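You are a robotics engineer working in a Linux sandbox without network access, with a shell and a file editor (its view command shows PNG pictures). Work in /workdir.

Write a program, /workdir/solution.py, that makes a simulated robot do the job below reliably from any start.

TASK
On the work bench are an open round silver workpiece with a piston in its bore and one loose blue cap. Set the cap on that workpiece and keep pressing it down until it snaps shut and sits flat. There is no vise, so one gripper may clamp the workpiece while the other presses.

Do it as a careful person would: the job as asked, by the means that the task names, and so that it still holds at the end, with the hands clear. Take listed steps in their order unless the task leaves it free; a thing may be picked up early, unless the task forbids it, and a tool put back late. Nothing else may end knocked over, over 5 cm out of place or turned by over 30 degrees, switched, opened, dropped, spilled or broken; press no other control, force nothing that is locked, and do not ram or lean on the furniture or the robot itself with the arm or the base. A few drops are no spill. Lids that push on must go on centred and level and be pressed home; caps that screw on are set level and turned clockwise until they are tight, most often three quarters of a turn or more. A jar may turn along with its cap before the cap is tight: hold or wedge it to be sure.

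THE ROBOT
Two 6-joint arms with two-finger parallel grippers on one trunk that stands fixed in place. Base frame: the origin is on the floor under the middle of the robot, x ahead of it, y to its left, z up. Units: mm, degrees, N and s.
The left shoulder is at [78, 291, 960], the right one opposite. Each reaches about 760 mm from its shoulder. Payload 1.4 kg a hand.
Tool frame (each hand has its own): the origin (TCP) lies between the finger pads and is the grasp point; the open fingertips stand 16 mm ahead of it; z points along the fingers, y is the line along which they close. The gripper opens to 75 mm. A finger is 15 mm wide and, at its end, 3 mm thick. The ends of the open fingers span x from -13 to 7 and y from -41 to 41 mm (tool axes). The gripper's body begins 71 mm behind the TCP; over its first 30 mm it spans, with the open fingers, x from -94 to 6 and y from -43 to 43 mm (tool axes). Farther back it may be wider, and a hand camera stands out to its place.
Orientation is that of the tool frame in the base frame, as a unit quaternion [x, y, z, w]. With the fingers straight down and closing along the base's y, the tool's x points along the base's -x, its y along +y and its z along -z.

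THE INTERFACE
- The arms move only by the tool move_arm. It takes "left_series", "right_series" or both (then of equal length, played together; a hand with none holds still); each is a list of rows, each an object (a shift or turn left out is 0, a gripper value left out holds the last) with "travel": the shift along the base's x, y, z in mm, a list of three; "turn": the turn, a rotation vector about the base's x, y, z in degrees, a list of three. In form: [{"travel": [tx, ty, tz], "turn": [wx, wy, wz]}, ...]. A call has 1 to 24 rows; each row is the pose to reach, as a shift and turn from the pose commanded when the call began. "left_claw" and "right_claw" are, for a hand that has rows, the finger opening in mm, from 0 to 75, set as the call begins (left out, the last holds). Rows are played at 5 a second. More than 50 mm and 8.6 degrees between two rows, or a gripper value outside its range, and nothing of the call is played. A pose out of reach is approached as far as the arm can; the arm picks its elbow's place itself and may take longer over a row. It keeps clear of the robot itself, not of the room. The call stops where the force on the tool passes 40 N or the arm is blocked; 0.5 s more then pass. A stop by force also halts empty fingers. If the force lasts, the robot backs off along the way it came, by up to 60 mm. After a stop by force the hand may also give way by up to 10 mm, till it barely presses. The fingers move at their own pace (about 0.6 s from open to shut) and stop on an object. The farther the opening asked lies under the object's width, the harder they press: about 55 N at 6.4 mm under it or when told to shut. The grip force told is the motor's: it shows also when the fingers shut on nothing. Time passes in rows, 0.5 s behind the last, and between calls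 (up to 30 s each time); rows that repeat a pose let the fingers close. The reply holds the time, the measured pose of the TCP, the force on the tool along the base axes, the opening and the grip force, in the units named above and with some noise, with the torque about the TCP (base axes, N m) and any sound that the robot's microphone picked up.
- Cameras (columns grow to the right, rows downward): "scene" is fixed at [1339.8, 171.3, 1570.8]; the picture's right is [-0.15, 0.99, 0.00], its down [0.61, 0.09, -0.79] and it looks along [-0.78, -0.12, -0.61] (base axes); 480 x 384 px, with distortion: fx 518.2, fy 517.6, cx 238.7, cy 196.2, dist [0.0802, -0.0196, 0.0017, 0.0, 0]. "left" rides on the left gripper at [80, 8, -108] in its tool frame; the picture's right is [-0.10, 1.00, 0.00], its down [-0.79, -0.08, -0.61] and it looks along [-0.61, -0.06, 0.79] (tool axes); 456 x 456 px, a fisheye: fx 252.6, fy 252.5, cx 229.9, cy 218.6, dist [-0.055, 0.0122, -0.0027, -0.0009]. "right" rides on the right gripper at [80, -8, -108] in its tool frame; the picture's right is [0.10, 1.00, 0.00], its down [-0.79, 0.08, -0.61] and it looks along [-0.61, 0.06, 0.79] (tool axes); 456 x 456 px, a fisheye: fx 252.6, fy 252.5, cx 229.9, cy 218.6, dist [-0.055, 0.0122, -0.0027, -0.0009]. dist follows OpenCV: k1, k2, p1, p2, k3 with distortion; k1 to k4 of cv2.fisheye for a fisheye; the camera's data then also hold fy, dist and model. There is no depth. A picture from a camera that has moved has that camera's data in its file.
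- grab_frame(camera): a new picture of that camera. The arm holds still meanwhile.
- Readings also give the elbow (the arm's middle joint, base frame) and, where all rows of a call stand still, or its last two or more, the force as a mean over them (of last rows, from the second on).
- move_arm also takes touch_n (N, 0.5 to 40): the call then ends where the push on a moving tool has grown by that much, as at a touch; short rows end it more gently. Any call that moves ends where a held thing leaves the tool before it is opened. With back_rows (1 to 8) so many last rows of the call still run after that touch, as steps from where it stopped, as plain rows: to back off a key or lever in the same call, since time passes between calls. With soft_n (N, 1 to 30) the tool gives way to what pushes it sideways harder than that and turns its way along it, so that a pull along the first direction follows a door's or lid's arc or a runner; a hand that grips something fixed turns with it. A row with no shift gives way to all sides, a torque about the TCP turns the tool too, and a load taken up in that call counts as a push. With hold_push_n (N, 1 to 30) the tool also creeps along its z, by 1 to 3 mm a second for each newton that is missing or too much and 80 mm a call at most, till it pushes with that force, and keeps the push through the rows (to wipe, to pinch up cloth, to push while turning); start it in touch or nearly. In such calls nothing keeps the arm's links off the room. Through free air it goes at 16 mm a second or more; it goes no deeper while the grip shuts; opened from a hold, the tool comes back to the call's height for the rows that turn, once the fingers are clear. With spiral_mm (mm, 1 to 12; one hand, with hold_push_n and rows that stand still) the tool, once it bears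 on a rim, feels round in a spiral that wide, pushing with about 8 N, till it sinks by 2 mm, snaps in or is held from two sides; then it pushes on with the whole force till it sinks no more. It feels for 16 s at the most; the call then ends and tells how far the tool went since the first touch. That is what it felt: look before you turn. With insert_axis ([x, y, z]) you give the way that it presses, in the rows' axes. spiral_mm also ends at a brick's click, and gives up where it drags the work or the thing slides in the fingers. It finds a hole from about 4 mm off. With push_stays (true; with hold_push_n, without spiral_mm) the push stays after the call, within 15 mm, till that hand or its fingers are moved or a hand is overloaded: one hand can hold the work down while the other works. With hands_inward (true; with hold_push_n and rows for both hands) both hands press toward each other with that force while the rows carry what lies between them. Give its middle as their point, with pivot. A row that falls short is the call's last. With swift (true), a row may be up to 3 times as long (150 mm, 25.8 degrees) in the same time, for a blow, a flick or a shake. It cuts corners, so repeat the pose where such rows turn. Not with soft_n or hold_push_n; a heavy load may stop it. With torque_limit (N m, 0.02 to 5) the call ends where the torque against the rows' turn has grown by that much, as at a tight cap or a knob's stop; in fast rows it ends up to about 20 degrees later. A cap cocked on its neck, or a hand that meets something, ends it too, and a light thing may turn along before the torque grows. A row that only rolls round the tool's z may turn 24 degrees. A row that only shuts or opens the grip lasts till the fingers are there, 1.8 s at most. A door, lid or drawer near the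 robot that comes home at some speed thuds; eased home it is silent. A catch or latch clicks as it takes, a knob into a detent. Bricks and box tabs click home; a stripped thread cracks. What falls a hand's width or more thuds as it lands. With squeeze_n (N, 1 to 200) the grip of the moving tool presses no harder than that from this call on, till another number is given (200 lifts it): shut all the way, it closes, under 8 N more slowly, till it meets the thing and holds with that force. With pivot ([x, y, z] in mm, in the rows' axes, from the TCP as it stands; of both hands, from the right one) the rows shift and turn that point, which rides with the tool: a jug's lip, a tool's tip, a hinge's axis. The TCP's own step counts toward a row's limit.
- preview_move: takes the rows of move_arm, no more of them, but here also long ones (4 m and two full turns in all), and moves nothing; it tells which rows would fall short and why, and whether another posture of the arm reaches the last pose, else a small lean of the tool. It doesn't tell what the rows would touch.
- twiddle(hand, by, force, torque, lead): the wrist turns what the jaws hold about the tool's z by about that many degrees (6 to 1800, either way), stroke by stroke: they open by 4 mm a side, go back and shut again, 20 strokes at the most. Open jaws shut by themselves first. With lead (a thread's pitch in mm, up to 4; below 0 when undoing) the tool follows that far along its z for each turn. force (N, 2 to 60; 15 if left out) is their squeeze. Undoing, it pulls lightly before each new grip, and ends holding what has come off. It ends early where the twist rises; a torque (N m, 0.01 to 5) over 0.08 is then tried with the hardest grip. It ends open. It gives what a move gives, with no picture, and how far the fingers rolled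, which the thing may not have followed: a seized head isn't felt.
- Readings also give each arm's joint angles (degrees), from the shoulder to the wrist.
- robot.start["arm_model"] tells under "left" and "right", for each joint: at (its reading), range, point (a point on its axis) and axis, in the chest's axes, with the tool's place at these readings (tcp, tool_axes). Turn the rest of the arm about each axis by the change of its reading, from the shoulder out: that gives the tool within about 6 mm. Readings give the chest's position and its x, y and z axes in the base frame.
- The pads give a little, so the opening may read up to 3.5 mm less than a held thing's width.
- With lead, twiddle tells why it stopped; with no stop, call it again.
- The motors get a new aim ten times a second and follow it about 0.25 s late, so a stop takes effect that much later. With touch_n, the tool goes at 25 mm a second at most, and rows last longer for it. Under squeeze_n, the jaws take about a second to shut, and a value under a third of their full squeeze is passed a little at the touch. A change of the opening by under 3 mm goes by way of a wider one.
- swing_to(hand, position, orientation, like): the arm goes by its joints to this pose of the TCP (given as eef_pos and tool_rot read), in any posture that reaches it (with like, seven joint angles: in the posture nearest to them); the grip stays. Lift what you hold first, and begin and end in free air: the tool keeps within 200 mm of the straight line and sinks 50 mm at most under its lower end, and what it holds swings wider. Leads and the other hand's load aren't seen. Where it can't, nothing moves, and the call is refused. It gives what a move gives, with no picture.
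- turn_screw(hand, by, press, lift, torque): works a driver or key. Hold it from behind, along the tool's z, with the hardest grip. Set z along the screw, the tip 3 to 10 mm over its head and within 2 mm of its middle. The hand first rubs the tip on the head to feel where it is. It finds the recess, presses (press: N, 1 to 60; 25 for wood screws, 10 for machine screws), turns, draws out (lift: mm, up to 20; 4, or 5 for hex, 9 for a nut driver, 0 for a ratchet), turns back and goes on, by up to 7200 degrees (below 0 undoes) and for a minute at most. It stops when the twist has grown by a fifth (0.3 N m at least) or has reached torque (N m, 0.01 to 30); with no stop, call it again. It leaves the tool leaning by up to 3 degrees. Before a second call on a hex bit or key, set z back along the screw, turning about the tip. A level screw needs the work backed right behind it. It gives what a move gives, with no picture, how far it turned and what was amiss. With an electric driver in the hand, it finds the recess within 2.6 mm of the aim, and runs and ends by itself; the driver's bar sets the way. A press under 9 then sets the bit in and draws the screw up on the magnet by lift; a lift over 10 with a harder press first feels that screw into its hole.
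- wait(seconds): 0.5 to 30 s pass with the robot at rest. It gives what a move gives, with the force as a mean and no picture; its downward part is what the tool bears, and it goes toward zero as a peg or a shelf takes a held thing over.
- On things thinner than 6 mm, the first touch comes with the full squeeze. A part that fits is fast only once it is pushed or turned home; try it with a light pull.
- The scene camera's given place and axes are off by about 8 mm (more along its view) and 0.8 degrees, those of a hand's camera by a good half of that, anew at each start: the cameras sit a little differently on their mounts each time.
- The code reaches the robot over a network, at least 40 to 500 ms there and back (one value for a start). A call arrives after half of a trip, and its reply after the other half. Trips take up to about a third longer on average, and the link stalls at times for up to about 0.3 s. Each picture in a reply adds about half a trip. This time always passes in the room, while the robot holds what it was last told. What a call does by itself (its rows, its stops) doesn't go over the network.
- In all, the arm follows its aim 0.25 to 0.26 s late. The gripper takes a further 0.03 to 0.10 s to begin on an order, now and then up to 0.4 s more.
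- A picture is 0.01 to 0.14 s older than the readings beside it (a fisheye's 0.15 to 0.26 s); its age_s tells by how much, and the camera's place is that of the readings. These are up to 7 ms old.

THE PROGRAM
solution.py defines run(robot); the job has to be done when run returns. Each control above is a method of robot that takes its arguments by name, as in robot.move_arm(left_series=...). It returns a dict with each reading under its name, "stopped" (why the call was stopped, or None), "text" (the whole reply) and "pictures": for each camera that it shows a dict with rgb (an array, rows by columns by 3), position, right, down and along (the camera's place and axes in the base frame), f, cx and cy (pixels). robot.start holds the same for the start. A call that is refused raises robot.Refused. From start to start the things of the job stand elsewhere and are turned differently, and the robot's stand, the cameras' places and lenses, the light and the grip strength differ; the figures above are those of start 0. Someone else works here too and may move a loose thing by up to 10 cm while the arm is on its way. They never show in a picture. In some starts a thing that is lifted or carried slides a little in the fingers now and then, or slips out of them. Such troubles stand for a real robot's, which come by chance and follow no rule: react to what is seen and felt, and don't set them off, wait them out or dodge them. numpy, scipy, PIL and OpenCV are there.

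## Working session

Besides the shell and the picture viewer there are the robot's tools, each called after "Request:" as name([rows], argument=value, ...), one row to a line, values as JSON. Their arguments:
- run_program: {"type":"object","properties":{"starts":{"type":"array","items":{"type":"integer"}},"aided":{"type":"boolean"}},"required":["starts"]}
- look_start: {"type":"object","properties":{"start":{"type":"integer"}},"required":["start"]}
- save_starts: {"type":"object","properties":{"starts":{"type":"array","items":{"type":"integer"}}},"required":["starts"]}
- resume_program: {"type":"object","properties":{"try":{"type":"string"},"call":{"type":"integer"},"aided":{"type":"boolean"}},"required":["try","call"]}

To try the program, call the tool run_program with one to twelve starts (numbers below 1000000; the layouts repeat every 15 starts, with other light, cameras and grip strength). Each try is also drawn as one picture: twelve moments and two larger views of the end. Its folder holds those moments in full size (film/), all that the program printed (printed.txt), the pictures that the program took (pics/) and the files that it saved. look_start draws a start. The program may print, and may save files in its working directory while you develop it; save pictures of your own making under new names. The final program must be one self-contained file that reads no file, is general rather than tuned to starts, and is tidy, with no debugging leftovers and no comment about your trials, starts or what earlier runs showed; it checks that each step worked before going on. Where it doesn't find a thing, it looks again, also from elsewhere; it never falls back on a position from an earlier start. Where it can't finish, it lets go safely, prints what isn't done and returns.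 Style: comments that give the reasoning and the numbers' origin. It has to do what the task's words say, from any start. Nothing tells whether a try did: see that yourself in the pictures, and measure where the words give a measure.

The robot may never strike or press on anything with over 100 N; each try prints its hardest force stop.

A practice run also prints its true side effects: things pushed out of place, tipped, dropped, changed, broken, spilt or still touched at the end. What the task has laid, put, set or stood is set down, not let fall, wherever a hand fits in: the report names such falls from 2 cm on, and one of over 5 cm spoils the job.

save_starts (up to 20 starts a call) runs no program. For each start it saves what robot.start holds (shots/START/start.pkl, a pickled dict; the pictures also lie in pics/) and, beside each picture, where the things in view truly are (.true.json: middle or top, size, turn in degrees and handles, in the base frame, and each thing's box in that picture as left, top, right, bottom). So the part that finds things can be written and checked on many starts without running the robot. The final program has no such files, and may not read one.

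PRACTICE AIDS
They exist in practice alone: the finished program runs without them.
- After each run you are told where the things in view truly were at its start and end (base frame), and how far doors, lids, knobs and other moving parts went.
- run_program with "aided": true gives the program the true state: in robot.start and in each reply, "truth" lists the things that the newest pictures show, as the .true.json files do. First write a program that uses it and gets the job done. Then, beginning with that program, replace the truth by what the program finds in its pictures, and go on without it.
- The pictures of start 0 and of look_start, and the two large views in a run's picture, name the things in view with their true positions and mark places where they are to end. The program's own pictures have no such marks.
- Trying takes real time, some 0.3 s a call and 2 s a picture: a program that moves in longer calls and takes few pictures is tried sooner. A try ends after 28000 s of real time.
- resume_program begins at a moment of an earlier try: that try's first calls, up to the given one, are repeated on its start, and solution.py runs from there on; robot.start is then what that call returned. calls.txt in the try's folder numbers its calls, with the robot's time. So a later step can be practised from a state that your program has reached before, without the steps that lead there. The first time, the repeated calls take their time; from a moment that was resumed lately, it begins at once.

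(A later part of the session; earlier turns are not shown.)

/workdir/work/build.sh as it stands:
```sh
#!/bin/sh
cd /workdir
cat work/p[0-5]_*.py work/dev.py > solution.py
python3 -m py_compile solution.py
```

```bash
cd /workdir && sed -n 830,1234p solution.py
```

```text
        # On the bench the cap lies level, which shows the true vertical, and the workpiece's height.
        # From over 200 mm its outline is too coarse for the one and gives the other to 20 mm.
        close = np.linalg.norm(cap.top - view.eye) < 200
        if close:
            arm.least_reserve = 3.0
        if not self.tipped:
            if cap.quality > CAP_SURE and upside_down(view, cap):
                raise Unfinished("the cap lies upside down")
            if self.on_work(cap.top):
                self.work[2] = cap.top[2] - CAP_HEIGHT
                return picture
            if close:
                self.cap = arm.level_by(cap)
                view = arm.view(picture)
            self.work[2] = self.cap[2] + WORK_HEIGHT - CAP_HEIGHT
        if view.eye[2] - self.work[2] > 40:
            work = self.sight_work(view, 60, 5 if close and not self.tipped else 20)
            self.work = work.top if work else self.work
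        return picture

    def sight_held(self):
        """Measure how the cap lies in the fingers now, for it may have slid. Gives the view."""
        arm = self.arm
        view = arm.view(self.rig.picture(arm))
        top = arm.tcp + arm.hand @ self.held[0]
        cap = fit_cap(view, top, arm.hand @ self.held[1], 0.3)
        if cap.quality < CAP_SEEN:
            cap = max([cap] + [fit_cap(view, found.top, found.axis, 0.1) for found in find_caps(view)
                               if np.linalg.norm(found.top - top) < 25], key=lambda found: found.quality)
        # The pads give, so the opening reads up to 3.5 mm under the cap's width.
        if not 2 * RADIUS - 5 < arm.opening < 2 * RADIUS + 3 or cap.quality < 0.5:
            self.cap, self.held = top, None
            raise Setback("the cap is not in the fingers")
        self.held = (cap.top - arm.tcp) @ arm.hand, cap.axis @ arm.hand
        return view

    def held_cap(self):
        return Sighting(self.arm.tcp + self.arm.hand @ self.held[0], self.arm.hand @ self.held[1], 1.0)

    def grip_depth(self):
        return (self.held[0] - APEX) @ self.held[1]

    # ---- leaning

    def lean_at(self, corner):
        """The lean that gets the fingers' corner there. A nearly straight elbow steers badly,
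        so it is kept bent as long as that takes no more than a moderate lean."""
        needed, easy = (self.arm.lean_for(corner, APEX, reserve) for reserve in (5.0, 25.0))
        return max(needed, min(easy, BENCH_LEAN), LEAST_LEAN)

    def lean_to_place(self):
        """The lean needed where the cap is drawn farthest over the workpiece."""
        beyond = self.arm.heading(self.work) * (GRIP_PAST + SWEEPS[0][1])
        return self.lean_at(self.work + beyond + UP * (DISC - GRIP_DEPTH))

    def choose_hand(self):
        """The hand that needs to stretch least for both parts, if it gets to the cap at all.
        The cap lies lower, which costs as much as 25 mm more distance."""
        arms = self.rig.arms
        best = min(arms, key=lambda arm: max(arm.distance(self.cap) + 25, arm.distance(self.work)))
        if best.lean_for(self.cap - UP * GRIP_DEPTH, APEX, 4.0) <= BENCH_LEAN + 2:
            return best
        return min(arms, key=lambda arm: arm.distance(self.cap))

    def better_left_to_other(self):
        """Whether to hand the cap over by way of the bench; less readily once that has been tried."""
        return (self.lean_to_place() > WORK_LEAN + 2 * self.handovers - 1
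                and self.rig.other(self.arm).distance(self.work) < self.arm.distance(self.work) - 25)

    def holding_pose(self, top, least_lean, most_lean):
        """TCP and attitude that bring the held cap's top to `top`, as level as the lean allows."""
        level_lean = np.degrees(np.arctan2(-self.held[1][0], -self.held[1][2]))
        attitude = self.arm.attitude(top, min(max(level_lean, least_lean), most_lean))
        return top - attitude @ self.held[0], attitude

    def over_work(self, height, beyond, aside=0.0):
        """The pose with the spigot that high over the rim, and the cap that far beyond the
        workpiece's middle and to its left."""
        arm, ahead = self.arm, self.arm.heading(self.work)
        least = arm.lean_for(self.work + ahead * SWEEPS[0][1] + UP * DISC, self.held[0], 4.0)
        top = self.work + ahead * beyond + UP * (CAP_HEIGHT + height)
        top = arm.foot + turn(UP * aside / arm.distance(top)) @ (top - arm.foot)
        return self.holding_pose(top, max(least, LEAST_LEAN - 12), np.clip(least, WORK_LEAN, WORK_LEAN + 2))

    def off_work(self):
        """How far the held cap is beyond the workpiece's middle, to its left, and over its rim."""
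        ahead = self.arm.heading(self.work)
        return np.array([ahead, np.cross(UP, ahead), UP]) @ (self.held_cap().top - self.work - UP * CAP_HEIGHT)

    def badly_held(self):
        """Whether the cap has slid too far in the fingers to be set on."""
        axis = self.over_work(0.0, 0.0)[1] @ self.held[1]
        return not GOOD_DEPTHS[0] - 1.7 < self.grip_depth() < GOOD_DEPTHS[1] + 0.9 or tilt(axis) > 16

    # ---- the steps

    def pick(self):
        """Take the cap by its sides, at the lean that it will be set on with, and lift it.
        If the workpiece is in the way, make room instead."""
        rig, arm = self.rig, self.arm
        place = self.cap + UP * 120 - arm.heading(self.cap) * 60      # from here the bench all round shows
        rig.move({arm: arm.aim_for(place, arm.attitude(place, 32.0))}, claws={arm: OPEN})
        self.bench_picture = self.sight_both()
        heights = [48.0, 20.0]           # a fresh look from each of these
        for _ in range(10):
            corner = self.cap + arm.heading(self.cap) * GRIP_PAST - UP * GRIP_DEPTH
            least = arm.lean_for(corner, APEX, 4.0)
            wanted = max(self.lean_at(corner), 0.0 if self.better_left_to_other() else self.lean_to_place())
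            room = np.inf if self.on_work(self.cap) else self.room(arm, self.cap)
            if len(heights) < 2:
                if least > WORK_LEAN + 5:
                    raise Setback("the cap lies out of reach")
                leaning = self.tipped and np.linalg.norm(self.cap - self.work) < 3 * RADIUS
                if (room < LEAST_ROOM or leaning) and not self.made_room:
                    return self.make_room()
                if self.tipped:
                    raise Unfinished("the cap has fallen on its edge")
            # More lean than BENCH_LEAN serves only if the reach demands it; it is then a far cap
            # near the bench's front edge, beyond which the camera hangs free.
            most = WORK_LEAN if self.on_work(self.cap) else BENCH_LEAN
            attitude = arm.attitude(corner, min(max(least, min(wanted, most)), WORK_LEAN + 2))
            grip, opening = corner - attitude @ APEX, NARROW if room < ROOM else OPEN
            if heights:
                rig.go(arm, grip + UP * heights.pop(0), attitude, row_mm=15.0, claws={arm: opening})
            elif self.grasp(grip, attitude, opening):
                return self.lift_clear()
            before = self.cap
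            self.sight_both()
            if np.linalg.norm(level(self.cap - before)) > 20 and len(heights) < 1:     # moved: rise, then follow
                rig.go(arm, level(arm.tcp) + UP * (grip[2] + 60), attitude, (8.0, 6.0))
                heights = [60.0, 20.0]
        raise Setback("the fingers get no good hold of the cap")

    def make_room(self):
        """Hook the shut fingertips into the bore and draw the workpiece aside, once, and by well under
        the 50 mm that it may move. A cap that leans on it then comes down flat."""
        rig, arm = self.rig, self.arm
        way = np.cross(UP, arm.heading(self.cap))
        way = way * np.copysign(1.0, way @ (self.work - self.cap))
        attitude = arm.attitude(self.work, min(self.lean_at(self.work), WORK_LEAN))
        # The gap between the piston's pin and the bore's wall lies 7 mm out and is 5 mm deep.
        hook = way * 7.0 - attitude @ APEX
        high = self.work + hook + UP * 45.0          # the arm may sag by 20 mm as it crosses over
        rig.go(arm, level(arm.tcp) + UP * high[2], attitude, (8.0, 6.0), row_mm=10.0)
        rig.move({arm: arm.aim}, claws={arm: 0.0}, rest=3, squeeze_n=FIRM)
        for height in (45.0, 20.0):
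            rig.go(arm, self.work + hook + UP * height, attitude, row_mm=8.0)
            work = self.sight_work(arm.view(rig.picture(arm)), 30, 6)
            self.work = work.top if work else self.work
        rig.go(arm, self.work + hook + UP * 12.0, attitude, (1.5, 3.0), row_mm=5.0)
        rig.lower(arm, self.work + hook - UP * 8.0)
        self.made_room = True
        rig.nudge(arm, way * 42.0, free=False)        # the workpiece follows by about 35 mm
        self.rise()

    def grasp(self, grip, attitude, opening):
        """Shut the fingers on the cap. If the arm has crept meanwhile, open them again."""
        rig, arm = self.rig, self.arm
        rig.go(arm, grip + UP * max(0.0, min(8.0, arm.tcp[2] - grip[2])), attitude, (1.0, 3.5), row_mm=5.0)
        rig.go(arm, grip, attitude, (1.5, 1.6), row_mm=3.0)
        # An aim left below the tool would let it creep on down.
        slack = UP * np.clip(arm.tcp[2] - arm.aim[0][2] - 2.0, 0.0, 6.0)
        self.held = (self.cap - arm.tcp) @ arm.hand * [1, 0, 1], UP @ arm.hand
        rig.nudge(arm, slack, claws={arm: 0.0}, rest=6, squeeze_n=FIRM)
        self.sight_held()
        if GOOD_DEPTHS[0] < self.grip_depth() < GOOD_DEPTHS[1]:
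            return True
        self.held = None
        rig.move({arm: arm.aim}, claws={arm: opening}, rest=3)
        return False

    def squeeze(self, newtons):
        self.rig.move({self.arm: self.arm.aim}, claws={self.arm: 0.0}, rest=4, squeeze_n=newtons)

    def lift_clear(self):
        """Bring the held cap straight up to the height at which it is carried."""
        arm = self.arm
        self.rig.go(arm, arm.tcp + UP * (CLEARANCE - self.off_work()[2]), arm.hand, (7.0, 4.0), row_mm=8.0)

    def look_from_beside(self, beyond):
        """Stop beside the workpiece, where it shows whole, and measure it. Gives the view, or None if
        it has been moved. On its way the arm may sag by more than the clearance; in a swing it doesn't."""
        rig, arm = self.rig, self.arm
        aside = self.off_work()[1]
        pose = self.over_work(CLEARANCE, beyond, np.copysign(62.0, aside if abs(aside) > 20 else arm.outward[1]))
        if abs(aside) < 45:
            rig.swing(arm, pose[0])
        rig.go(arm, *pose, (4.0, 3.0))
        view = self.sight_held()
        work = self.sight_work(view, 40, 12)
        if work is None:
            raise Lost("the workpiece is out of sight")
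        before, self.work = self.work, work.top
        return view if np.linalg.norm(work.top - before) < 30 else None

    def align(self, beyond):
        """Bring the held cap just over its landing place, by pictures that show both parts.
        False if the other hand had better go on, or if the cap must be taken anew."""
        def noise(view):     # a picture gives the place to 0.4 mm across its line of sight and 3 mm along it
            ray = unit(self.work - view.eye)
            return 0.4 ** 2 * np.eye(3) + 3.0 ** 2 * np.outer(ray, ray)

        rig, arm = self.rig, self.arm
        spread = None                    # the covariance of the workpiece's place
        for look in range(14):
            if self.better_left_to_other() or self.badly_held():
                return False
            if spread is None:
                view = self.look_from_beside(beyond)
                spread = noise(view) if view else None
                continue
            before = arm.tcp
            if abs(self.off_work()[1]) > 25:
                rig.swing(arm, self.work)
                rig.go(arm, *self.over_work(CLEARANCE - 4, beyond), (3.0, 4.0), row_mm=5.0)
            else:
                rig.go(arm, *self.over_work(6.5, beyond), (0.7, 2.5), row_mm=3.0)
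            view = self.sight_held()
            work = track_work(view, self.work)
            if work.quality < WORK_STILL_THERE:
                spread = None
                self.lift_clear()
                continue
            # Earlier pictures still count, less by the joints' play and 3 % of the way that the hand has gone.
            spread = spread + (0.7 + 0.03 * np.linalg.norm(arm.tcp - before)) ** 2 * np.eye(3)
            gain = spread @ np.linalg.inv(spread + noise(view))
            self.work, spread = self.work + gain @ (work.top - self.work), spread - gain @ spread
            # The joints' play may keep the last millimetre from closing; the bore forgives it.
            if (np.abs(self.off_work() - [beyond, 0.0, 5.5]) < [2.2, 0.7 + 0.1 * look, 4.5]).all():
                return True
        raise Setback("the cap does not come to rest over the workpiece")

    def land(self):
        """Set the cap on the rim. If the reach has made it hang askew, let it swivel until it lies flat."""
        rig, arm = self.rig, self.arm
        askew = tilt(self.held_cap().axis) > 3.0
        if askew:
            self.squeeze(LOOSE)
        # The tool trails a sinking aim by up to 9 mm.
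        rig.move({arm: (arm.tcp - UP * (self.off_work()[2] + 9.0), arm.aim[1])}, row_mm=3.0, free=False)
        # Friction leaves 2 of these 3 N. Under much more, the cap would drag the workpiece along.
        rig.bear(arm, 3.0)
        if askew:
            self.squeeze(FIRM)
            self.sight_held()

    def draw(self, first, last):
        """Draw the cap across the bore, until the spigot drops in."""
        rig, arm = self.rig, self.arm
        ahead, way = arm.heading(self.work), np.sign(last - first)
        for _ in range(18):
            beyond, aside, height = self.off_work()
            if height < -10:
                raise Lost("there is no workpiece under the cap")
            if rig.snapped or way * (beyond - last) > -0.5:
                break
            # Friction eats the push as the arm stretches, so an outward step also goes down a little.
            step = 1.5 * way * ahead - 0.4 * aside * np.cross(UP, ahead) - 0.8 * (way > 0) * UP
            rig.nudge(arm, step)
            if height < 1.0 and height - self.off_work()[2] > 1.4:        # it drops by 2 mm
                break

    def press(self):
        """Press, harder each time, until the snap was heard and the picture shows no gap."""
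        rig, arm = self.rig, self.arm
        for push in PUSHES:
            rig.stroke(arm, push)
            view = self.sight_held()
            cap = self.held_cap()
            gap = gap_under(view, cap)[0]
            if rig.snapped and gap < 0.7:
                return
            # Loose in the bore the cap lies level, 1 mm up. Else it is on the rim: don't force it.
            if not rig.snapped and (tilt(cap.axis) > 4.5 or abs(gap - 1.2) > 1.2):
                break
            self.squeeze(200.0)          # the full grip, so that the fingers don't slide
        if not rig.snapped:
            raise Setback("the cap has missed the bore")

    def let_go(self):
        """Take any push off, open the fingers and rise clear."""
        rig, arm = self.rig, self.arm
        rig.bear(arm, 0.5)
        rig.move({arm: arm.aim}, claws={arm: OPEN}, rest=4)
        if self.held is not None:
            self.cap, self.held = self.held_cap().top, None
        self.rise()

    def rise(self):
        self.rig.move({self.arm: self.arm.aim_for(self.arm.tcp + UP * 60, self.arm.hand)}, row_mm=10.0)

    def bare_spot(self, taker):
        """A place for the cap that this hand reaches, 50 mm from the bench's edge and anything on it,
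        and with a finger's room beside the workpiece: near where it lay, or nearest to the other hand."""
        arm = self.arm
        source = level(self.cap) + UP * (self.work[2] - WORK_HEIGHT)
        steps = np.arange(-160.0, 161.0, 8.0)
        spots = source + np.array([[x, y, 0.0] for x in steps for y in steps])
        bare = bench_share(arm.view(self.bench_picture), source, spots, (15, 32, 50)) > 0.97
        spots = [spot for spot in spots[bare & (np.linalg.norm(level(spots - self.work), axis=1) > 80)]
                 if min(self.room(arm, spot), self.room(taker, spot)) > ROOM + 13
                 and arm.reserve(spot, arm.attitude(spot, BENCH_LEAN - 3)) > 5]
        pull = 0.0 if taker is arm else 5.0
        return min(spots or [source], key=lambda spot: np.linalg.norm(spot - source) + pull * taker.distance(spot))

    def put_down(self, taker):
        """Set the cap on the bench, for that hand to take it up again."""
        rig, arm = self.rig, self.arm
        spot = self.bare_spot(taker)
        self.lift_clear()
        rig.swing(arm, spot)
        top = spot + UP * CAP_HEIGHT
        least = arm.lean_for(top, self.held[0], 4.0)
        rig.go(arm, *self.holding_pose(top + UP * 32.0, least, BENCH_LEAN), (6.0, 9.0))
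        rig.lower(arm, self.holding_pose(top - UP * 8.0, least, BENCH_LEAN)[0])
        self.let_go()

    def park(self, arm):
        if np.linalg.norm(arm.tcp - arm.home[0]) > 40:
            self.rig.move({arm: arm.home}, claws={arm: 75.0})

    # ---- the whole

    def recover(self, setback):
        """Get the hand clear after a setback, with the cap if it still has it; seek what is lost."""
        if self.held is not None:
            self.rig.bear(self.arm, 0.0)
            self.sight_held()
            self.lift_clear()
        else:
            self.let_go()
        self.rig.anchor(self.arm)
        if isinstance(setback, Lost):
            if self.held is not None:
                self.put_down(self.arm)
            self.survey()

    def set_on(self):
        """One go at the job, from wherever the cap is."""
        if self.held is None:
            self.arm = self.choose_hand()
            self.park(self.rig.other(self.arm))
            self.pick()
            if self.held is None:
                return
        first, last = SWEEPS[self.landings % 2]
        if self.align(first):
            self.landings += 1
            self.land()
            self.draw(first, last)
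            self.press()
        elif self.better_left_to_other():
            self.put_down(self.rig.other(self.arm))
            self.handovers += 1
        else:
            self.put_down(self.arm)

    def persist(self):
        """Go at it until the cap has snapped shut, mending what goes wrong on the way."""
        self.survey()
        setback = None
        for _ in range(ATTEMPTS):
            try:
                if setback:
                    self.recover(setback)
                setback = None
                self.set_on()
            except Setback as trouble:
                setback = trouble
            if self.rig.snapped:
                return
        raise Unfinished(setback or "the cap could not be brought to the workpiece")

    def sits_flat(self):
        """Look at the cap once it is let go: it must lie level and right on the rim."""
        view = self.arm.view(self.rig.picture(self.arm))
        cap = max(find_caps(view) + [fit_cap(view, self.cap, UP, 0.5)],
                  key=lambda found: found.quality - np.linalg.norm(found.top - self.cap) / 100)
        return cap.quality > CAP_SEEN and tilt(cap.axis) < 5.0 and gap_under(view, cap)[0] < 1.0

    def withdraw(self):
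        """Leave the cap on the bench if it is still held loose. Let go, rise, and take the hands back."""
        steps = [self.let_go] + [lambda arm=arm: self.park(arm) for arm in self.rig.arms]
        if self.held is not None and not self.rig.snapped:
            steps.insert(0, lambda: self.put_down(self.arm))
        for step in steps:
            try:
                step()
            except Setback as trouble:
                print("While withdrawing: %s." % trouble)


def run(robot):
    job = Job(robot)
    try:
        job.persist()
        job.let_go()
        if job.sits_flat():
            print("Done: the cap has snapped shut and sits flat.")
        else:
            print("The cap was heard to snap shut, but the picture does not confirm that it sits flat.")
    except (Unfinished, Setback) as reason:
        print("Not done: %s." % reason)
    finally:
        job.withdraw()
```

Request:
run_program(starts=[210,211,212,213,214,215,216,217,218,219,220,221], aided=false)

```text
start 210: the program ran to its end; ended at 218 s after 120 calls; force stops 0; side effects: none; picture: runs/056_start210/film.png
truly, at the start (base frame, mm): capped workpiece middle [656.0, 100.0, 797.0], turned -90.0 degrees; fitted piston middle [656.0, 100.0, 800.0], turned -170.0 degrees
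truly, at the end (base frame, mm): capped workpiece middle [669.0, 131.0, 797.0], turned -85.0 degrees; cap middle [669.0, 131.0, 813.0], turned -74.0 degrees
truly, parts that move: kitchen scale tare button slides from 0 (shut) to 2 (open) mm: -0 at the start, -0 to -0 on the way, -0 at the end
Done: the cap has snapped shut and sits flat.

start 211: the program ran to its end; ended at 303 s after 166 calls; force stops 0; side effects: none; picture: runs/056_start211/film.png
truly, at the start (base frame, mm): capped workpiece middle [700.0, 78.0, 797.0], turned -90.0 degrees
truly, at the end (base frame, mm): capped workpiece middle [699.0, 80.0, 797.0], turned -90.0 degrees; cap middle [699.0, 80.0, 813.0], turned -86.0 degrees
truly, parts that move: kitchen scale tare button slides from 0 (shut) to 2 (open) mm: -0 at the start, -0 to -0 on the way, -0 at the end
Done: the cap has snapped shut and sits flat.

start 212: the program ran to its end; ended at 121 s after 62 calls; force stops 0; side effects: none; picture: runs/056_start212/film.png
truly, at the start (base frame, mm): capped workpiece middle [564.0, 0.0, 797.0], turned -90.0 degrees; fitted piston middle [564.0, 0.0, 800.0], turned -170.0 degrees; cap middle [610.0, -130.0, 791.0], turned -90.0 degrees
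truly, at the end (base frame, mm): capped workpiece middle [569.0, 4.0, 797.0], turned -89.0 degrees; cap middle [569.0, 4.0, 813.0], turned -76.0 degrees; fitted piston middle [569.0, 4.0, 800.0], turned -168.0 degrees
truly, parts that move: kitchen scale tare button slides from 0 (shut) to 2 (open) mm: -0 at the start, -0 to -0 on the way, -0 at the end
Done: the cap has snapped shut and sits flat.

start 213: the program ran to its end; ended at 113 s after 55 calls; force stops 0; side effects: none; picture: runs/056_start213/film.png
truly, at the start (base frame, mm): capped workpiece middle [573.0, 50.0, 797.0], turned -90.0 degrees; fitted piston middle [573.0, 50.0, 800.0], turned -170.0 degrees; cap middle [610.0, -80.0, 791.0], turned -90.0 degrees
truly, at the end (base frame, mm): capped workpiece middle [572.0, 50.0, 797.0], turned -91.0 degrees; cap middle [572.0, 50.0, 813.0], turned -78.0 degrees; fitted piston middle [572.0, 50.0, 800.0], turned -170.0 degrees
truly, parts that move: kitchen scale tare button slides from 0 (shut) to 2 (open) mm: -0 at the start, -0 to -0 on the way, -0 at the end
Done: the cap has snapped shut and sits flat.

start 214: the program ran to its end; ended at 79 s after 38 calls; force stops 0; side effects: capped silver/cap tipped; picture: runs/056_start214/film.png
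truly, at the start (base frame, mm): capped workpiece middle [556.0, 50.0, 797.0], turned -90.0 degrees; fitted piston middle [556.0, 50.0, 800.0], turned -170.0 degrees; cap middle [610.0, -80.0, 791.0], turned -90.0 degrees
truly, at the end (base frame, mm): capped workpiece middle [556.0, 50.0, 797.0], turned -90.0 degrees; cap middle [518.0, 19.0, 791.0], turned -156.0 degrees; fitted piston middle [556.0, 50.0, 800.0], turned -170.0 degrees
truly, parts that move: kitchen scale tare button slides from 0 (shut) to 2 (open) mm: -0 at the start, -0 to -0 on the way, -0 at the end
Not done: the cap lies upside down.

start 215: the program ran to its end; ended at 106 s after 59 calls; force stops 0; side effects: none; picture: runs/056_start215/film.png
truly, at the start (base frame, mm): capped workpiece middle [672.0, 0.0, 797.0], turned -90.0 degrees
truly, at the end (base frame, mm): capped workpiece middle [671.0, -1.0, 797.0], turned -90.0 degrees
truly, parts that move: kitchen scale tare button slides from 0 (shut) to 2 (open) mm: -0 at the start, -0 to -0 on the way, -0 at the end
Done: the cap has snapped shut and sits flat.

start 216: the program ran to its end; ended at 237 s after 135 calls; force stops 0; side effects: none; picture: runs/056_start216/film.png
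truly, at the start (base frame, mm): capped workpiece middle [566.0, 50.0, 797.0], turned -90.0 degrees; fitted piston middle [566.0, 50.0, 800.0], turned -170.0 degrees; cap middle [610.0, -80.0, 791.0], turned -90.0 degrees
truly, at the end (base frame, mm): capped workpiece middle [564.0, 51.0, 797.0], turned -90.0 degrees; cap middle [564.0, 51.0, 813.0], turned -79.0 degrees; fitted piston middle [564.0, 51.0, 800.0], turned -169.0 degrees
truly, parts that move: kitchen scale tare button slides from 0 (shut) to 2 (open) mm: -0 at the start, -0 to -0 on the way, -0 at the end
Done: the cap has snapped shut and sits flat.

start 217: the program ran to its end; ended at 173 s after 117 calls; force stops 0; side effects: none; picture: runs/056_start217/film.png
truly, at the start (base frame, mm): capped workpiece middle [621.0, 50.0, 797.0], turned -90.0 degrees; fitted piston middle [621.0, 50.0, 800.0], turned -170.0 degrees; cap middle [660.0, -80.0, 791.0], turned -90.0 degrees
truly, at the end (base frame, mm): capped workpiece middle [625.0, 52.0, 797.0], turned -90.0 degrees; cap middle [625.0, 52.0, 813.0], turned -79.0 degrees; fitted piston middle [624.0, 52.0, 800.0], turned -169.0 degrees
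truly, parts that move: kitchen scale tare button slides from 0 (shut) to 2 (open) mm: -0 at the start, -0 to -0 on the way, -0 at the end
Done: the cap has snapped shut and sits flat.

start 218: the program ran to its end; ended at 140 s after 75 calls; force stops 0; side effects: none; picture: runs/056_start218/film.png
truly, at the start (base frame, mm): capped workpiece middle [603.0, 50.0, 797.0], turned -90.0 degrees; cap middle [660.0, -80.0, 791.0], turned -90.0 degrees; fitted piston middle [603.0, 50.0, 800.0], turned -170.0 degrees
truly, at the end (base frame, mm): capped workpiece middle [601.0, 50.0, 797.0], turned -91.0 degrees; cap middle [601.0, 50.0, 813.0], turned -78.0 degrees; fitted piston middle [601.0, 50.0, 800.0], turned -169.0 degrees
truly, parts that move: kitchen scale tare button slides from 0 (shut) to 2 (open) mm: -0 at the start, -0 to -0 on the way, -0 at the end
Done: the cap has snapped shut and sits flat.

start 219: the program ran to its end; ended at 107 s after 56 calls; force stops 0; side effects: none; picture: runs/056_start219/film.png
truly, at the start (base frame, mm): capped workpiece middle [617.0, 0.0, 797.0], turned -90.0 degrees; cap middle [660.0, -130.0, 791.0], turned -90.0 degrees; fitted piston middle [617.0, 0.0, 800.0], turned -170.0 degrees
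truly, at the end (base frame, mm): capped workpiece middle [615.0, -1.0, 797.0], turned -90.0 degrees; cap middle [615.0, -1.0, 813.0], turned -77.0 degrees; fitted piston middle [615.0, -1.0, 800.0], turned -168.0 degrees
truly, parts that move: kitchen scale tare button slides from 0 (shut) to 2 (open) mm: -0 at the start, -0 to -0 on the way, -0 at the end
Done: the cap has snapped shut and sits flat.

start 220: the program ran to its end; ended at 148 s after 81 calls; force stops 0; side effects: none; picture: runs/056_start220/film.png
truly, at the start (base frame, mm): capped workpiece middle [723.0, 0.0, 797.0], turned -90.0 degrees
truly, at the end (base frame, mm): capped workpiece middle [721.0, 0.0, 797.0], turned -89.0 degrees
Done: the cap has snapped shut and sits flat.

start 221: the program ran to its end; ended at 249 s after 127 calls; force stops 0; side effects: none; picture: runs/056_start221/film.png
truly, at the start (base frame, mm): capped workpiece middle [700.0, 92.0, 797.0], turned -90.0 degrees; fitted piston middle [700.0, 92.0, 800.0], turned -170.0 degrees
truly, at the end (base frame, mm): capped workpiece middle [701.0, 92.0, 797.0], turned -89.0 degrees; cap middle [701.0, 92.0, 813.0], turned -73.0 degrees
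truly, parts that move: kitchen scale tare button slides from 0 (shut) to 2 (open) mm: -0 at the start, -0 to -0 on the way, -0 at the end
Done: the cap has snapped shut and sits flat.
```

View /workdir/runs/056_start214/film.png

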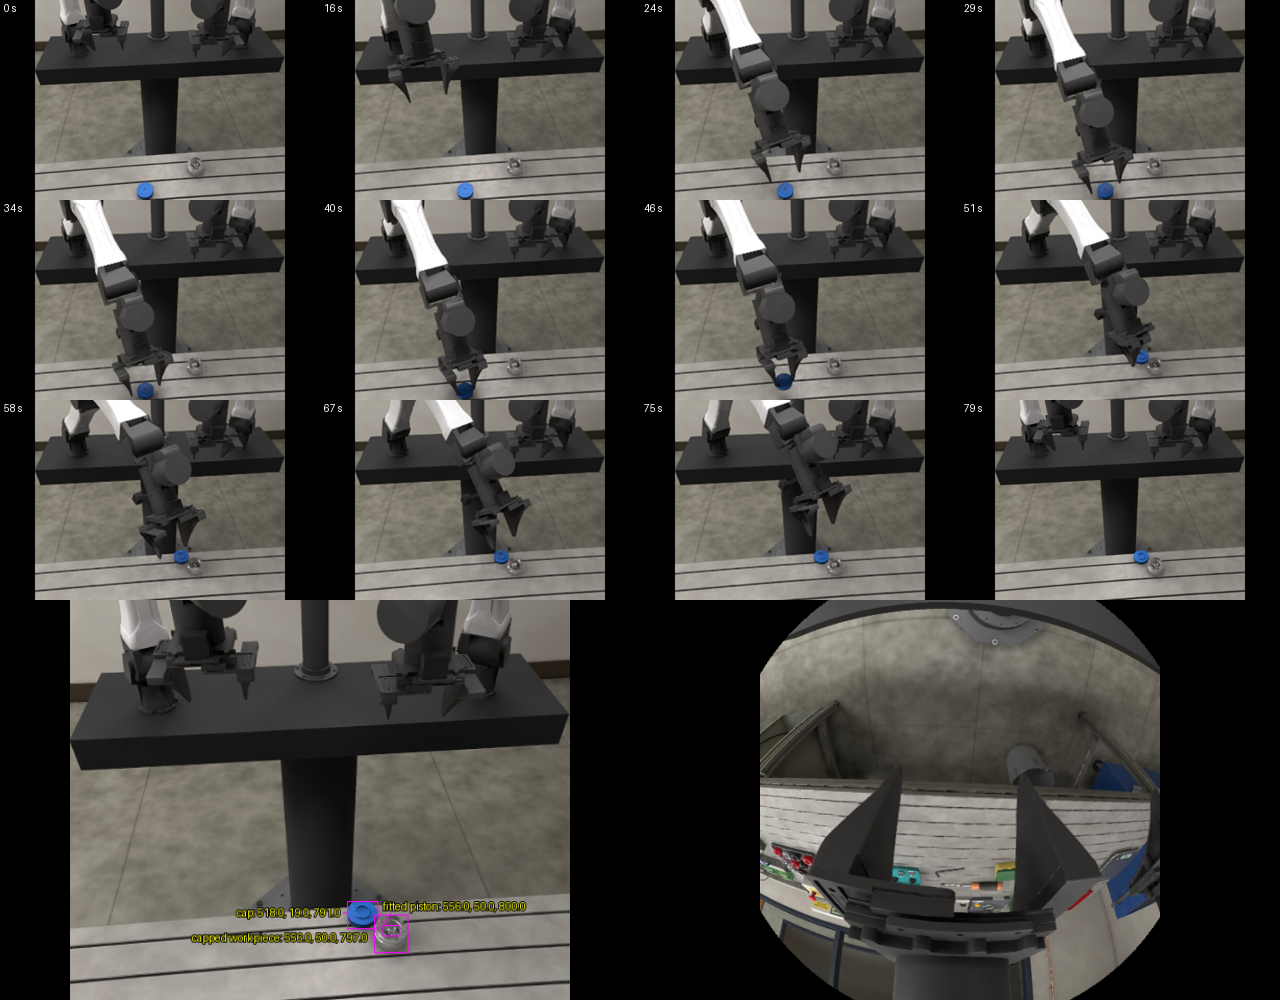

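View /workdir/runs/056_start215/film.png

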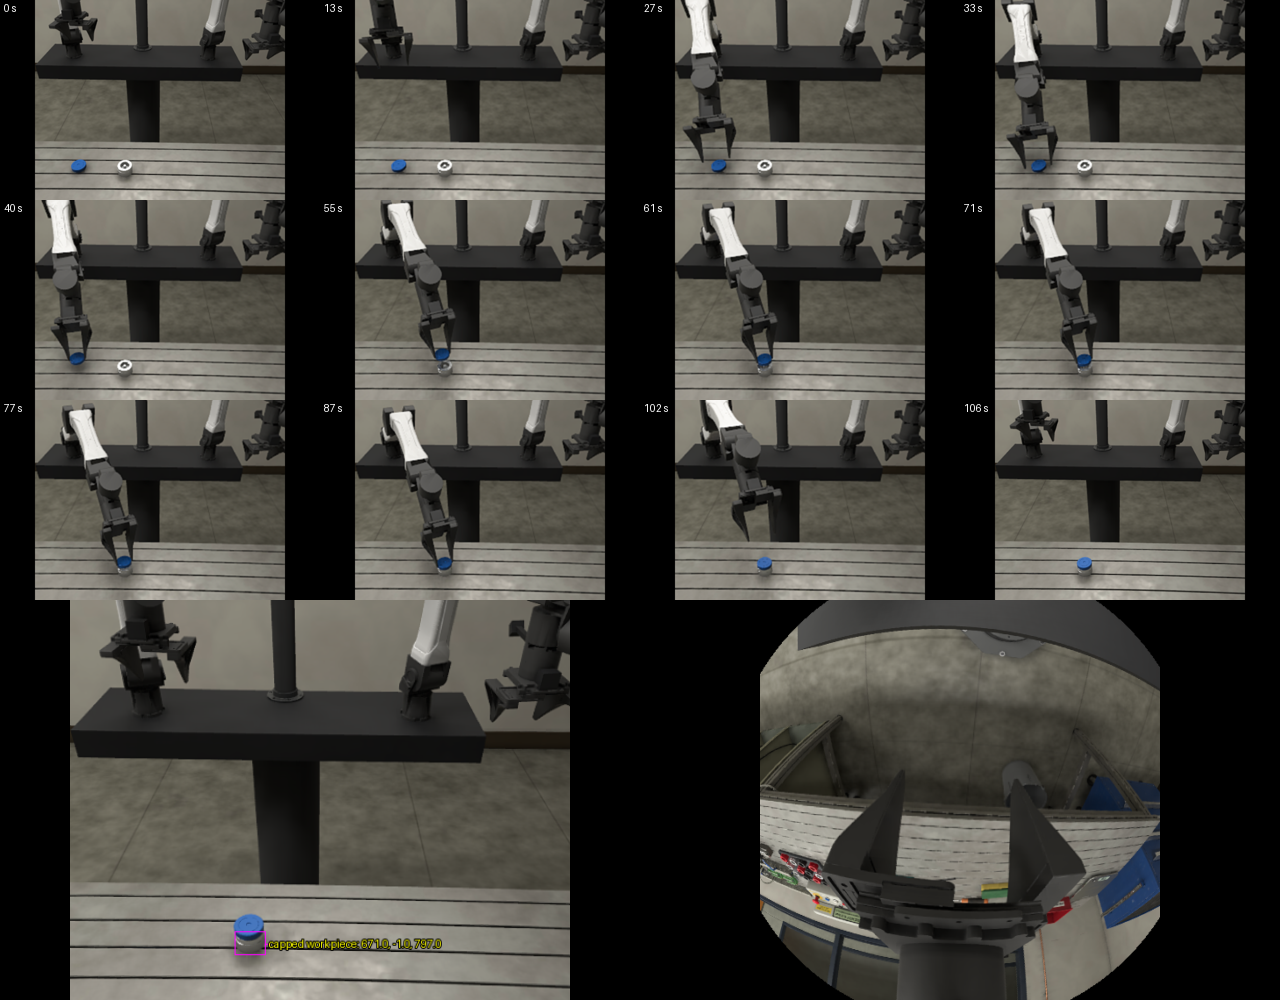

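View /workdir/runs/056_start220/film.png

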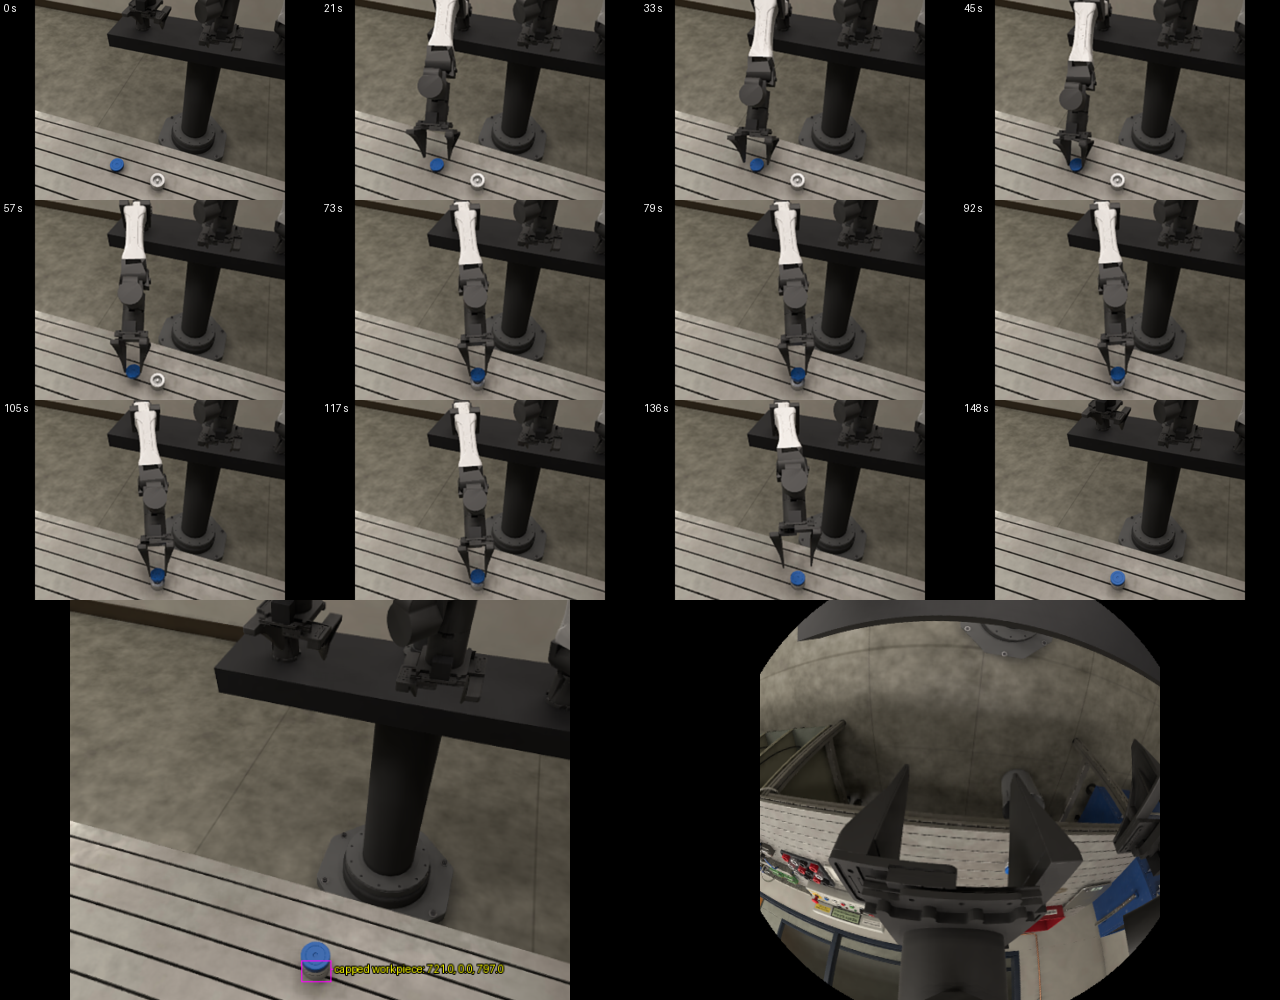

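```bash
cd /workdir; ls runs/056_start214 runs/056_start214/pics; cut -c1-220 runs/056_start214/calls.txt
```

```text
runs/056_start214:
calls.txt
film
film.png
pics
printed.txt
solution.py

runs/056_start214/pics:
000_left.json
000_left.png
000_right.json
000_right.png
000_scene.json
000_scene.png
002_right.json
002_right.png
003_left.json
003_left.png
007_right.json
007_right.png
011_right.json
011_right.png
015_right.json
015_right.png
024_right.json
024_right.png
032_right.json
032_right.png
039_right.json
039_right.png
043_right.json
043_right.png
1 3.4 s move_arm
2 3.5 s grab_frame
3 4.1 s grab_frame
4 16.0 s move_arm
5 19.1 s move_arm
6 19.2 s grab_frame
7 23.7 s move_arm
8 25.1 s move_arm
9 25.3 s grab_frame
10 27.4 s move_arm
11 28.8 s move_arm
12 29.0 s grab_frame
13 32.7 s move_arm
14 34.1 s move_arm
15 35.4 s move_arm
16 36.8 s move_arm
17 38.1 s move_arm
18 40.3 s move_arm
19 40.4 s grab_frame
20 44.0 s move_arm
21 45.6 s move_arm
22 47.1 s move_arm
23 49.4 s move_arm
24 50.7 s move_arm
25 50.8 s grab_frame
26 52.3 s move_arm
27 54.3 s move_arm
28 58.0 s move_arm
29 58.8 s swing_to
30 61.5 s move_arm
31 61.6 s grab_frame
32 66.6 s move_arm
33 68.0 s move_arm
34 68.2 s grab_frame
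35 69.7 s move_arm
36 71.4 s move_arm
37 75.0 s move_arm
38 78.8 s move_arm
```

```bash
cd /workdir && for d in runs/056_start*; do echo "$d: $(grep swing_to $d/calls.txt | awk '{printf "%s(%ss) ", $1, $2}')"; done; ls work; cat work/x8.py | head -40; cat work/dev.py | head -80
```

```text
runs/056_start210: 
runs/056_start211: 34(65.3s) 
runs/056_start212: 
runs/056_start213: 
runs/056_start214: 29(58.8s) 
runs/056_start215: 
runs/056_start216: 
runs/056_start217: 
runs/056_start218: 
runs/056_start219: 
runs/056_start220: 
runs/056_start221: 
R64.pkl
R_blueness.npy
R_new.npy
R_now.npy
R_p75.npy
R_sqrt.npy
a.png
align.pkl
base0.py
build.sh
dev.py
final.sh
first.pkl
flip.pkl
held.pkl
held_036.pkl
held_046.pkl
kin.py
lib.py
mont.py
o1.txt
o2.txt
p0_head.py
p1_camera.py
p2_motion.py
p3_old.txt
p3_parts.py
p4_old.txt
p4_work.py
p5_job.py
p5_old.txt
scenes.png
show.sh
slots.py
sum.sh
t1.py
t10.py
t11.py
t12.py
t13.py
t14.py
t15.py
t16.py
t17.py
t18.py
t19.py
t2.py
t20.py
t21.py
t22.py
t23.py
t24.py
t25.py
t26.py
t27.py
t28.py
t29.py
t3.py
t30.py
t31.py
t4.py
t40.py
t41.py
t42.py
t5.py
t50.py
t51.py
t52.py
t53.py
t54.py
t55.py
t56.py
t57.py
t58.py
t59.py
t6.py
t60.py
t61.py
t62.py
t63.py
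t64.py
t65.py
t66.py
t67.py
t68.py
t7.py
t8.py
t9.py
trueE.pkl
trueW.pkl
trueW2.pkl
vis0.py
wp.png
x1.py
x10.py
x2.py
x3.py
x4.py
x5.py
x6.py
x7.py
x8.py
x9.py

# practice harness: let the cap fall once, somewhere on its way onto the workpiece
_swing = Rig.swing
def swing_and_drop(self, arm, place):
    if getattr(self, 'dropped', False): return _swing(self, arm, place)
    self.dropped = True
    rng = np.random.default_rng(int(abs(self.robot.start['left_eef_pos'][0]) * 10) + SEED)
    off = rng.uniform(*DROP_RANGE)
    way = level(arm.tcp - place); side = np.cross(UP, arm.heading(place))
    _swing(self, arm, place + side * np.sign(way @ side) * off)
    dbg('DROP at', off, level(arm.tcp - place))
    self.move({arm: arm.aim}, claws={arm: 50.0}, rest=3); self.move({arm: arm.aim}, claws={arm: 0.0}, rest=3)
    raise Setback('dropped')
Rig.swing = swing_and_drop

import pickle
np.set_printoptions(precision=1,suppress=True,linewidth=170)
LOG=[]; DBG=open('dbg.txt','w')
def dbg(*a): print(*a,file=DBG,flush=True)
def dbg_move(rig,aims,reply):
    extra=[l[:200] for l in reply['text'].split('\n') if not l.startswith(('left_','right_','chest','t:','left joints','right joints','stops so far'))]
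    for a,aim in aims.items():
        g=pose_gap(aim[-1],a.pose)
        dbg('  t %.1f'%reply['t'],a.side[0],'at',a.pose[0],'err',g[:3],np.degrees(g[3:]),'F',a.force,'w',a.opening,'q3 %.0f'%np.degrees(a.angles[2]))
    if extra or reply['stopped']: dbg('!!',reply['stopped'] or '',extra)
def truth(T,name):
    L=[np.array(t['centre'],float) for t in T if t['name']==name and t['centre'][1]>-380 and t['centre'][0]<880]
    return L[0] if L else None
def dbg_pic(rig,name,reply):
    import traceback
    LOG.append(dict(tag='/'.join(f.name for f in traceback.extract_stack()[-4:-2]),name=name,pic=reply['pictures'][name],truth=[t for t in reply.get('truth',[]) if t['name'] in('cap','capped workpiece')],
        arms={a.side:dict(camera=a.camera,mount=a.mount,skew=a.skew,opening=a.opening) for a in rig.arms}))
    DBG.write('[pic %d] '%(len(LOG)-1))
def dbg_true(arm,place):
    T=LOG[-1]['truth']; c,w=truth(T,'cap'),truth(T,'capped workpiece'); h=arm.heading(place); B=np.array([h,np.cross(UP,h),UP])
    if c is None or w is None: return B,'-'
    return B,'TRUE %s tilt %s W %s'%(B@(c-w-UP*19),[t['tilt'] for t in T if t['name']=='cap'][0],w[:2])
def dbg_offset(job,arm):
    B,t=dbg_true(arm,job.work); dbg('offset',B@(arm.tcp+arm.hand@job.held[0]-job.work-UP*13),t)
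def dbg_state(job,arm,tag,look=True):
    t=''
    if look and LOG[-1]['truth']:
        if not tag.startswith('pressed'): keep=arm.pose; job.rig.picture(arm); arm.pose=keep
        t=dbg_true(arm,job.work)[1]
    dbg(tag,job.off_work() if job.held else '','Fz',arm.force[2],t)
def dbg_save(): pickle.dump(LOG,open('log.pkl','wb'))
```

View /workdir/runs/056_start210/film.png

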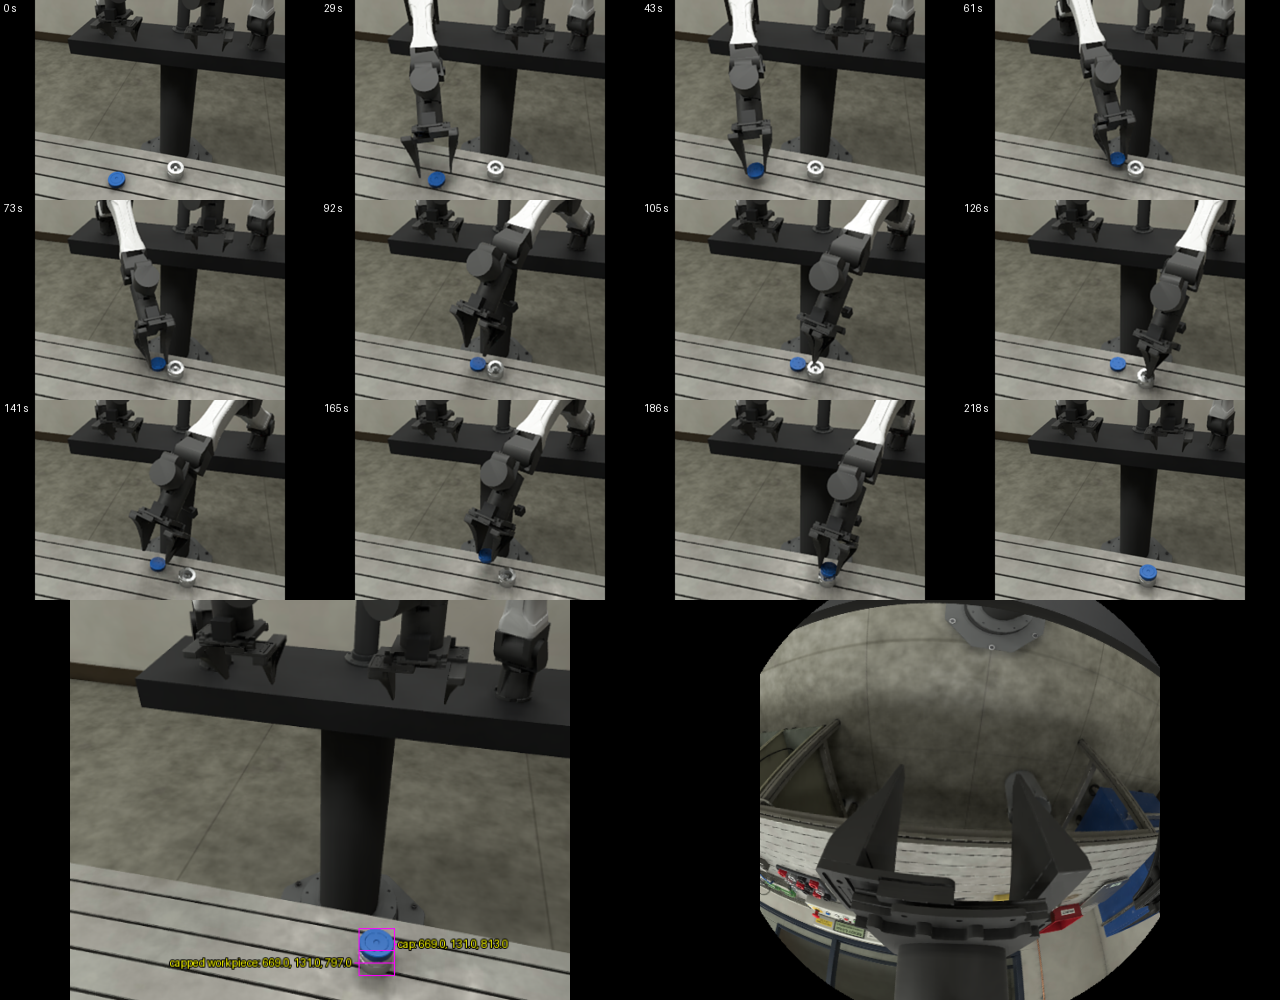

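```bash
cd /workdir && cp solution.py work/final_056.py && sh work/build.sh && cat work/sum.sh work/show.sh && grep -n "DEV" work/p*.py
```

```text
#!/bin/sh
cd /workdir
for d in runs/$1*; do echo "== $(basename $d)  grips $(grep -c '^grip miss' $d/dbg.txt) landings $(grep -c 'landed' $d/dbg.txt) relay $(grep -c '^spot' $d/dbg.txt) presses $(grep -c '^pressed' $d/dbg.txt) | $(grep -o 'final.*' $d/dbg.txt | cut -d']' -f2- | cut -c1-70)"; grep -v '^  t' $d/dbg.txt | grep -E '!!|shove|gave up' | grep -v "heard: snap" | cut -c1-150; done
#!/bin/sh
# show.sh RUNPREFIX [pattern]
for d in /workdir/runs/$1*; do echo "== $(basename $d)"; grep -v '^  t' $d/dbg.txt | grep -E "${2:-.}" | cut -c1-170 | head -${3:-60}; tail -4 $d/printed.txt | cut -c1-200; done
work/p2_motion.py:65:        self.force = np.array(reply[self.side + "_force"])  # DEV
work/p2_motion.py:94:        dbg('mount', self.side, self.mount, '%.2f' % agreement)  # DEV
work/p2_motion.py:190:        dbg_pic(self, arm.side, reply)  # DEV
work/p2_motion.py:211:        dbg_move(self, paths, reply)  # DEV
work/p2_motion.py:276:        dbg('go gave up', place - arm.tcp)  # DEV
work/p4_work.py:119:    find_work.all = found  # DEV
work/p5_job.py:110:            dbg('survey', cap, [(w.top, round(float(w.quality), 2)) for w in works])  # DEV
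work/p5_job.py:123:        dbg('work', near.top, '%.2f' % near.quality, '' if far is near else (far.top, '%.2f' % far.quality))  # DEV
work/p5_job.py:140:        dbg('cap', self.cap, np.degrees(cap.axis[:2]), '%.2f' % cap.quality, 'skew', np.degrees(Rotation.from_matrix(arm.skew).as_rotvec()), dbg_true(arm, self.cap)[1])  # DEV
work/p5_job.py:175:        dbg('held', self.held[0], np.degrees(cap.axis[:2]), '%.2f' % cap.quality, 'depth %.1f' % self.grip_depth())  # DEV
work/p5_job.py:251:            dbg('lean least %.1f wanted %.1f to place %.1f' % (least, wanted, self.lean_to_place()))  # DEV
work/p5_job.py:294:        dbg('shove from', arm.tcp - self.work - hook, 'way', way)  # DEV
work/p5_job.py:297:        dbg('shove to', arm.tcp - self.work - hook)  # DEV
work/p5_job.py:305:        dbg('grip miss', arm.tcp - grip)  # DEV
work/p5_job.py:310:        dbg('sag', arm.tcp - grip)  # DEV
work/p5_job.py:366:            dbg('work', work.top, '%.2f' % work.quality)  # DEV
work/p5_job.py:375:            dbg_offset(self, arm)  # DEV
work/p5_job.py:394:        dbg_state(self, arm, 'landed')  # DEV
work/p5_job.py:409:            dbg_state(self, arm, ' draw', False)  # DEV
work/p5_job.py:412:        dbg_state(self, arm, 'drawn')  # DEV
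work/p5_job.py:422:            dbg_state(self, arm, 'pressed %d %s gap %.1f tilt %.1f' % (push, rig.snapped, gap, tilt(cap.axis)))  # DEV
work/p5_job.py:462:        dbg('spot', spot)  # DEV
work/p5_job.py:479:        dbg('!! setback', setback)  # DEV
work/p5_job.py:533:        dbg('final', cap.top, np.degrees(cap.axis[:2]), '%.2f gap %.1f %.2f' % (cap.quality, *gap_under(view, cap)), dbg_true(self.arm, self.cap)[1])  # DEV
work/p5_job.py:560:        dbg_save()  # DEV
```

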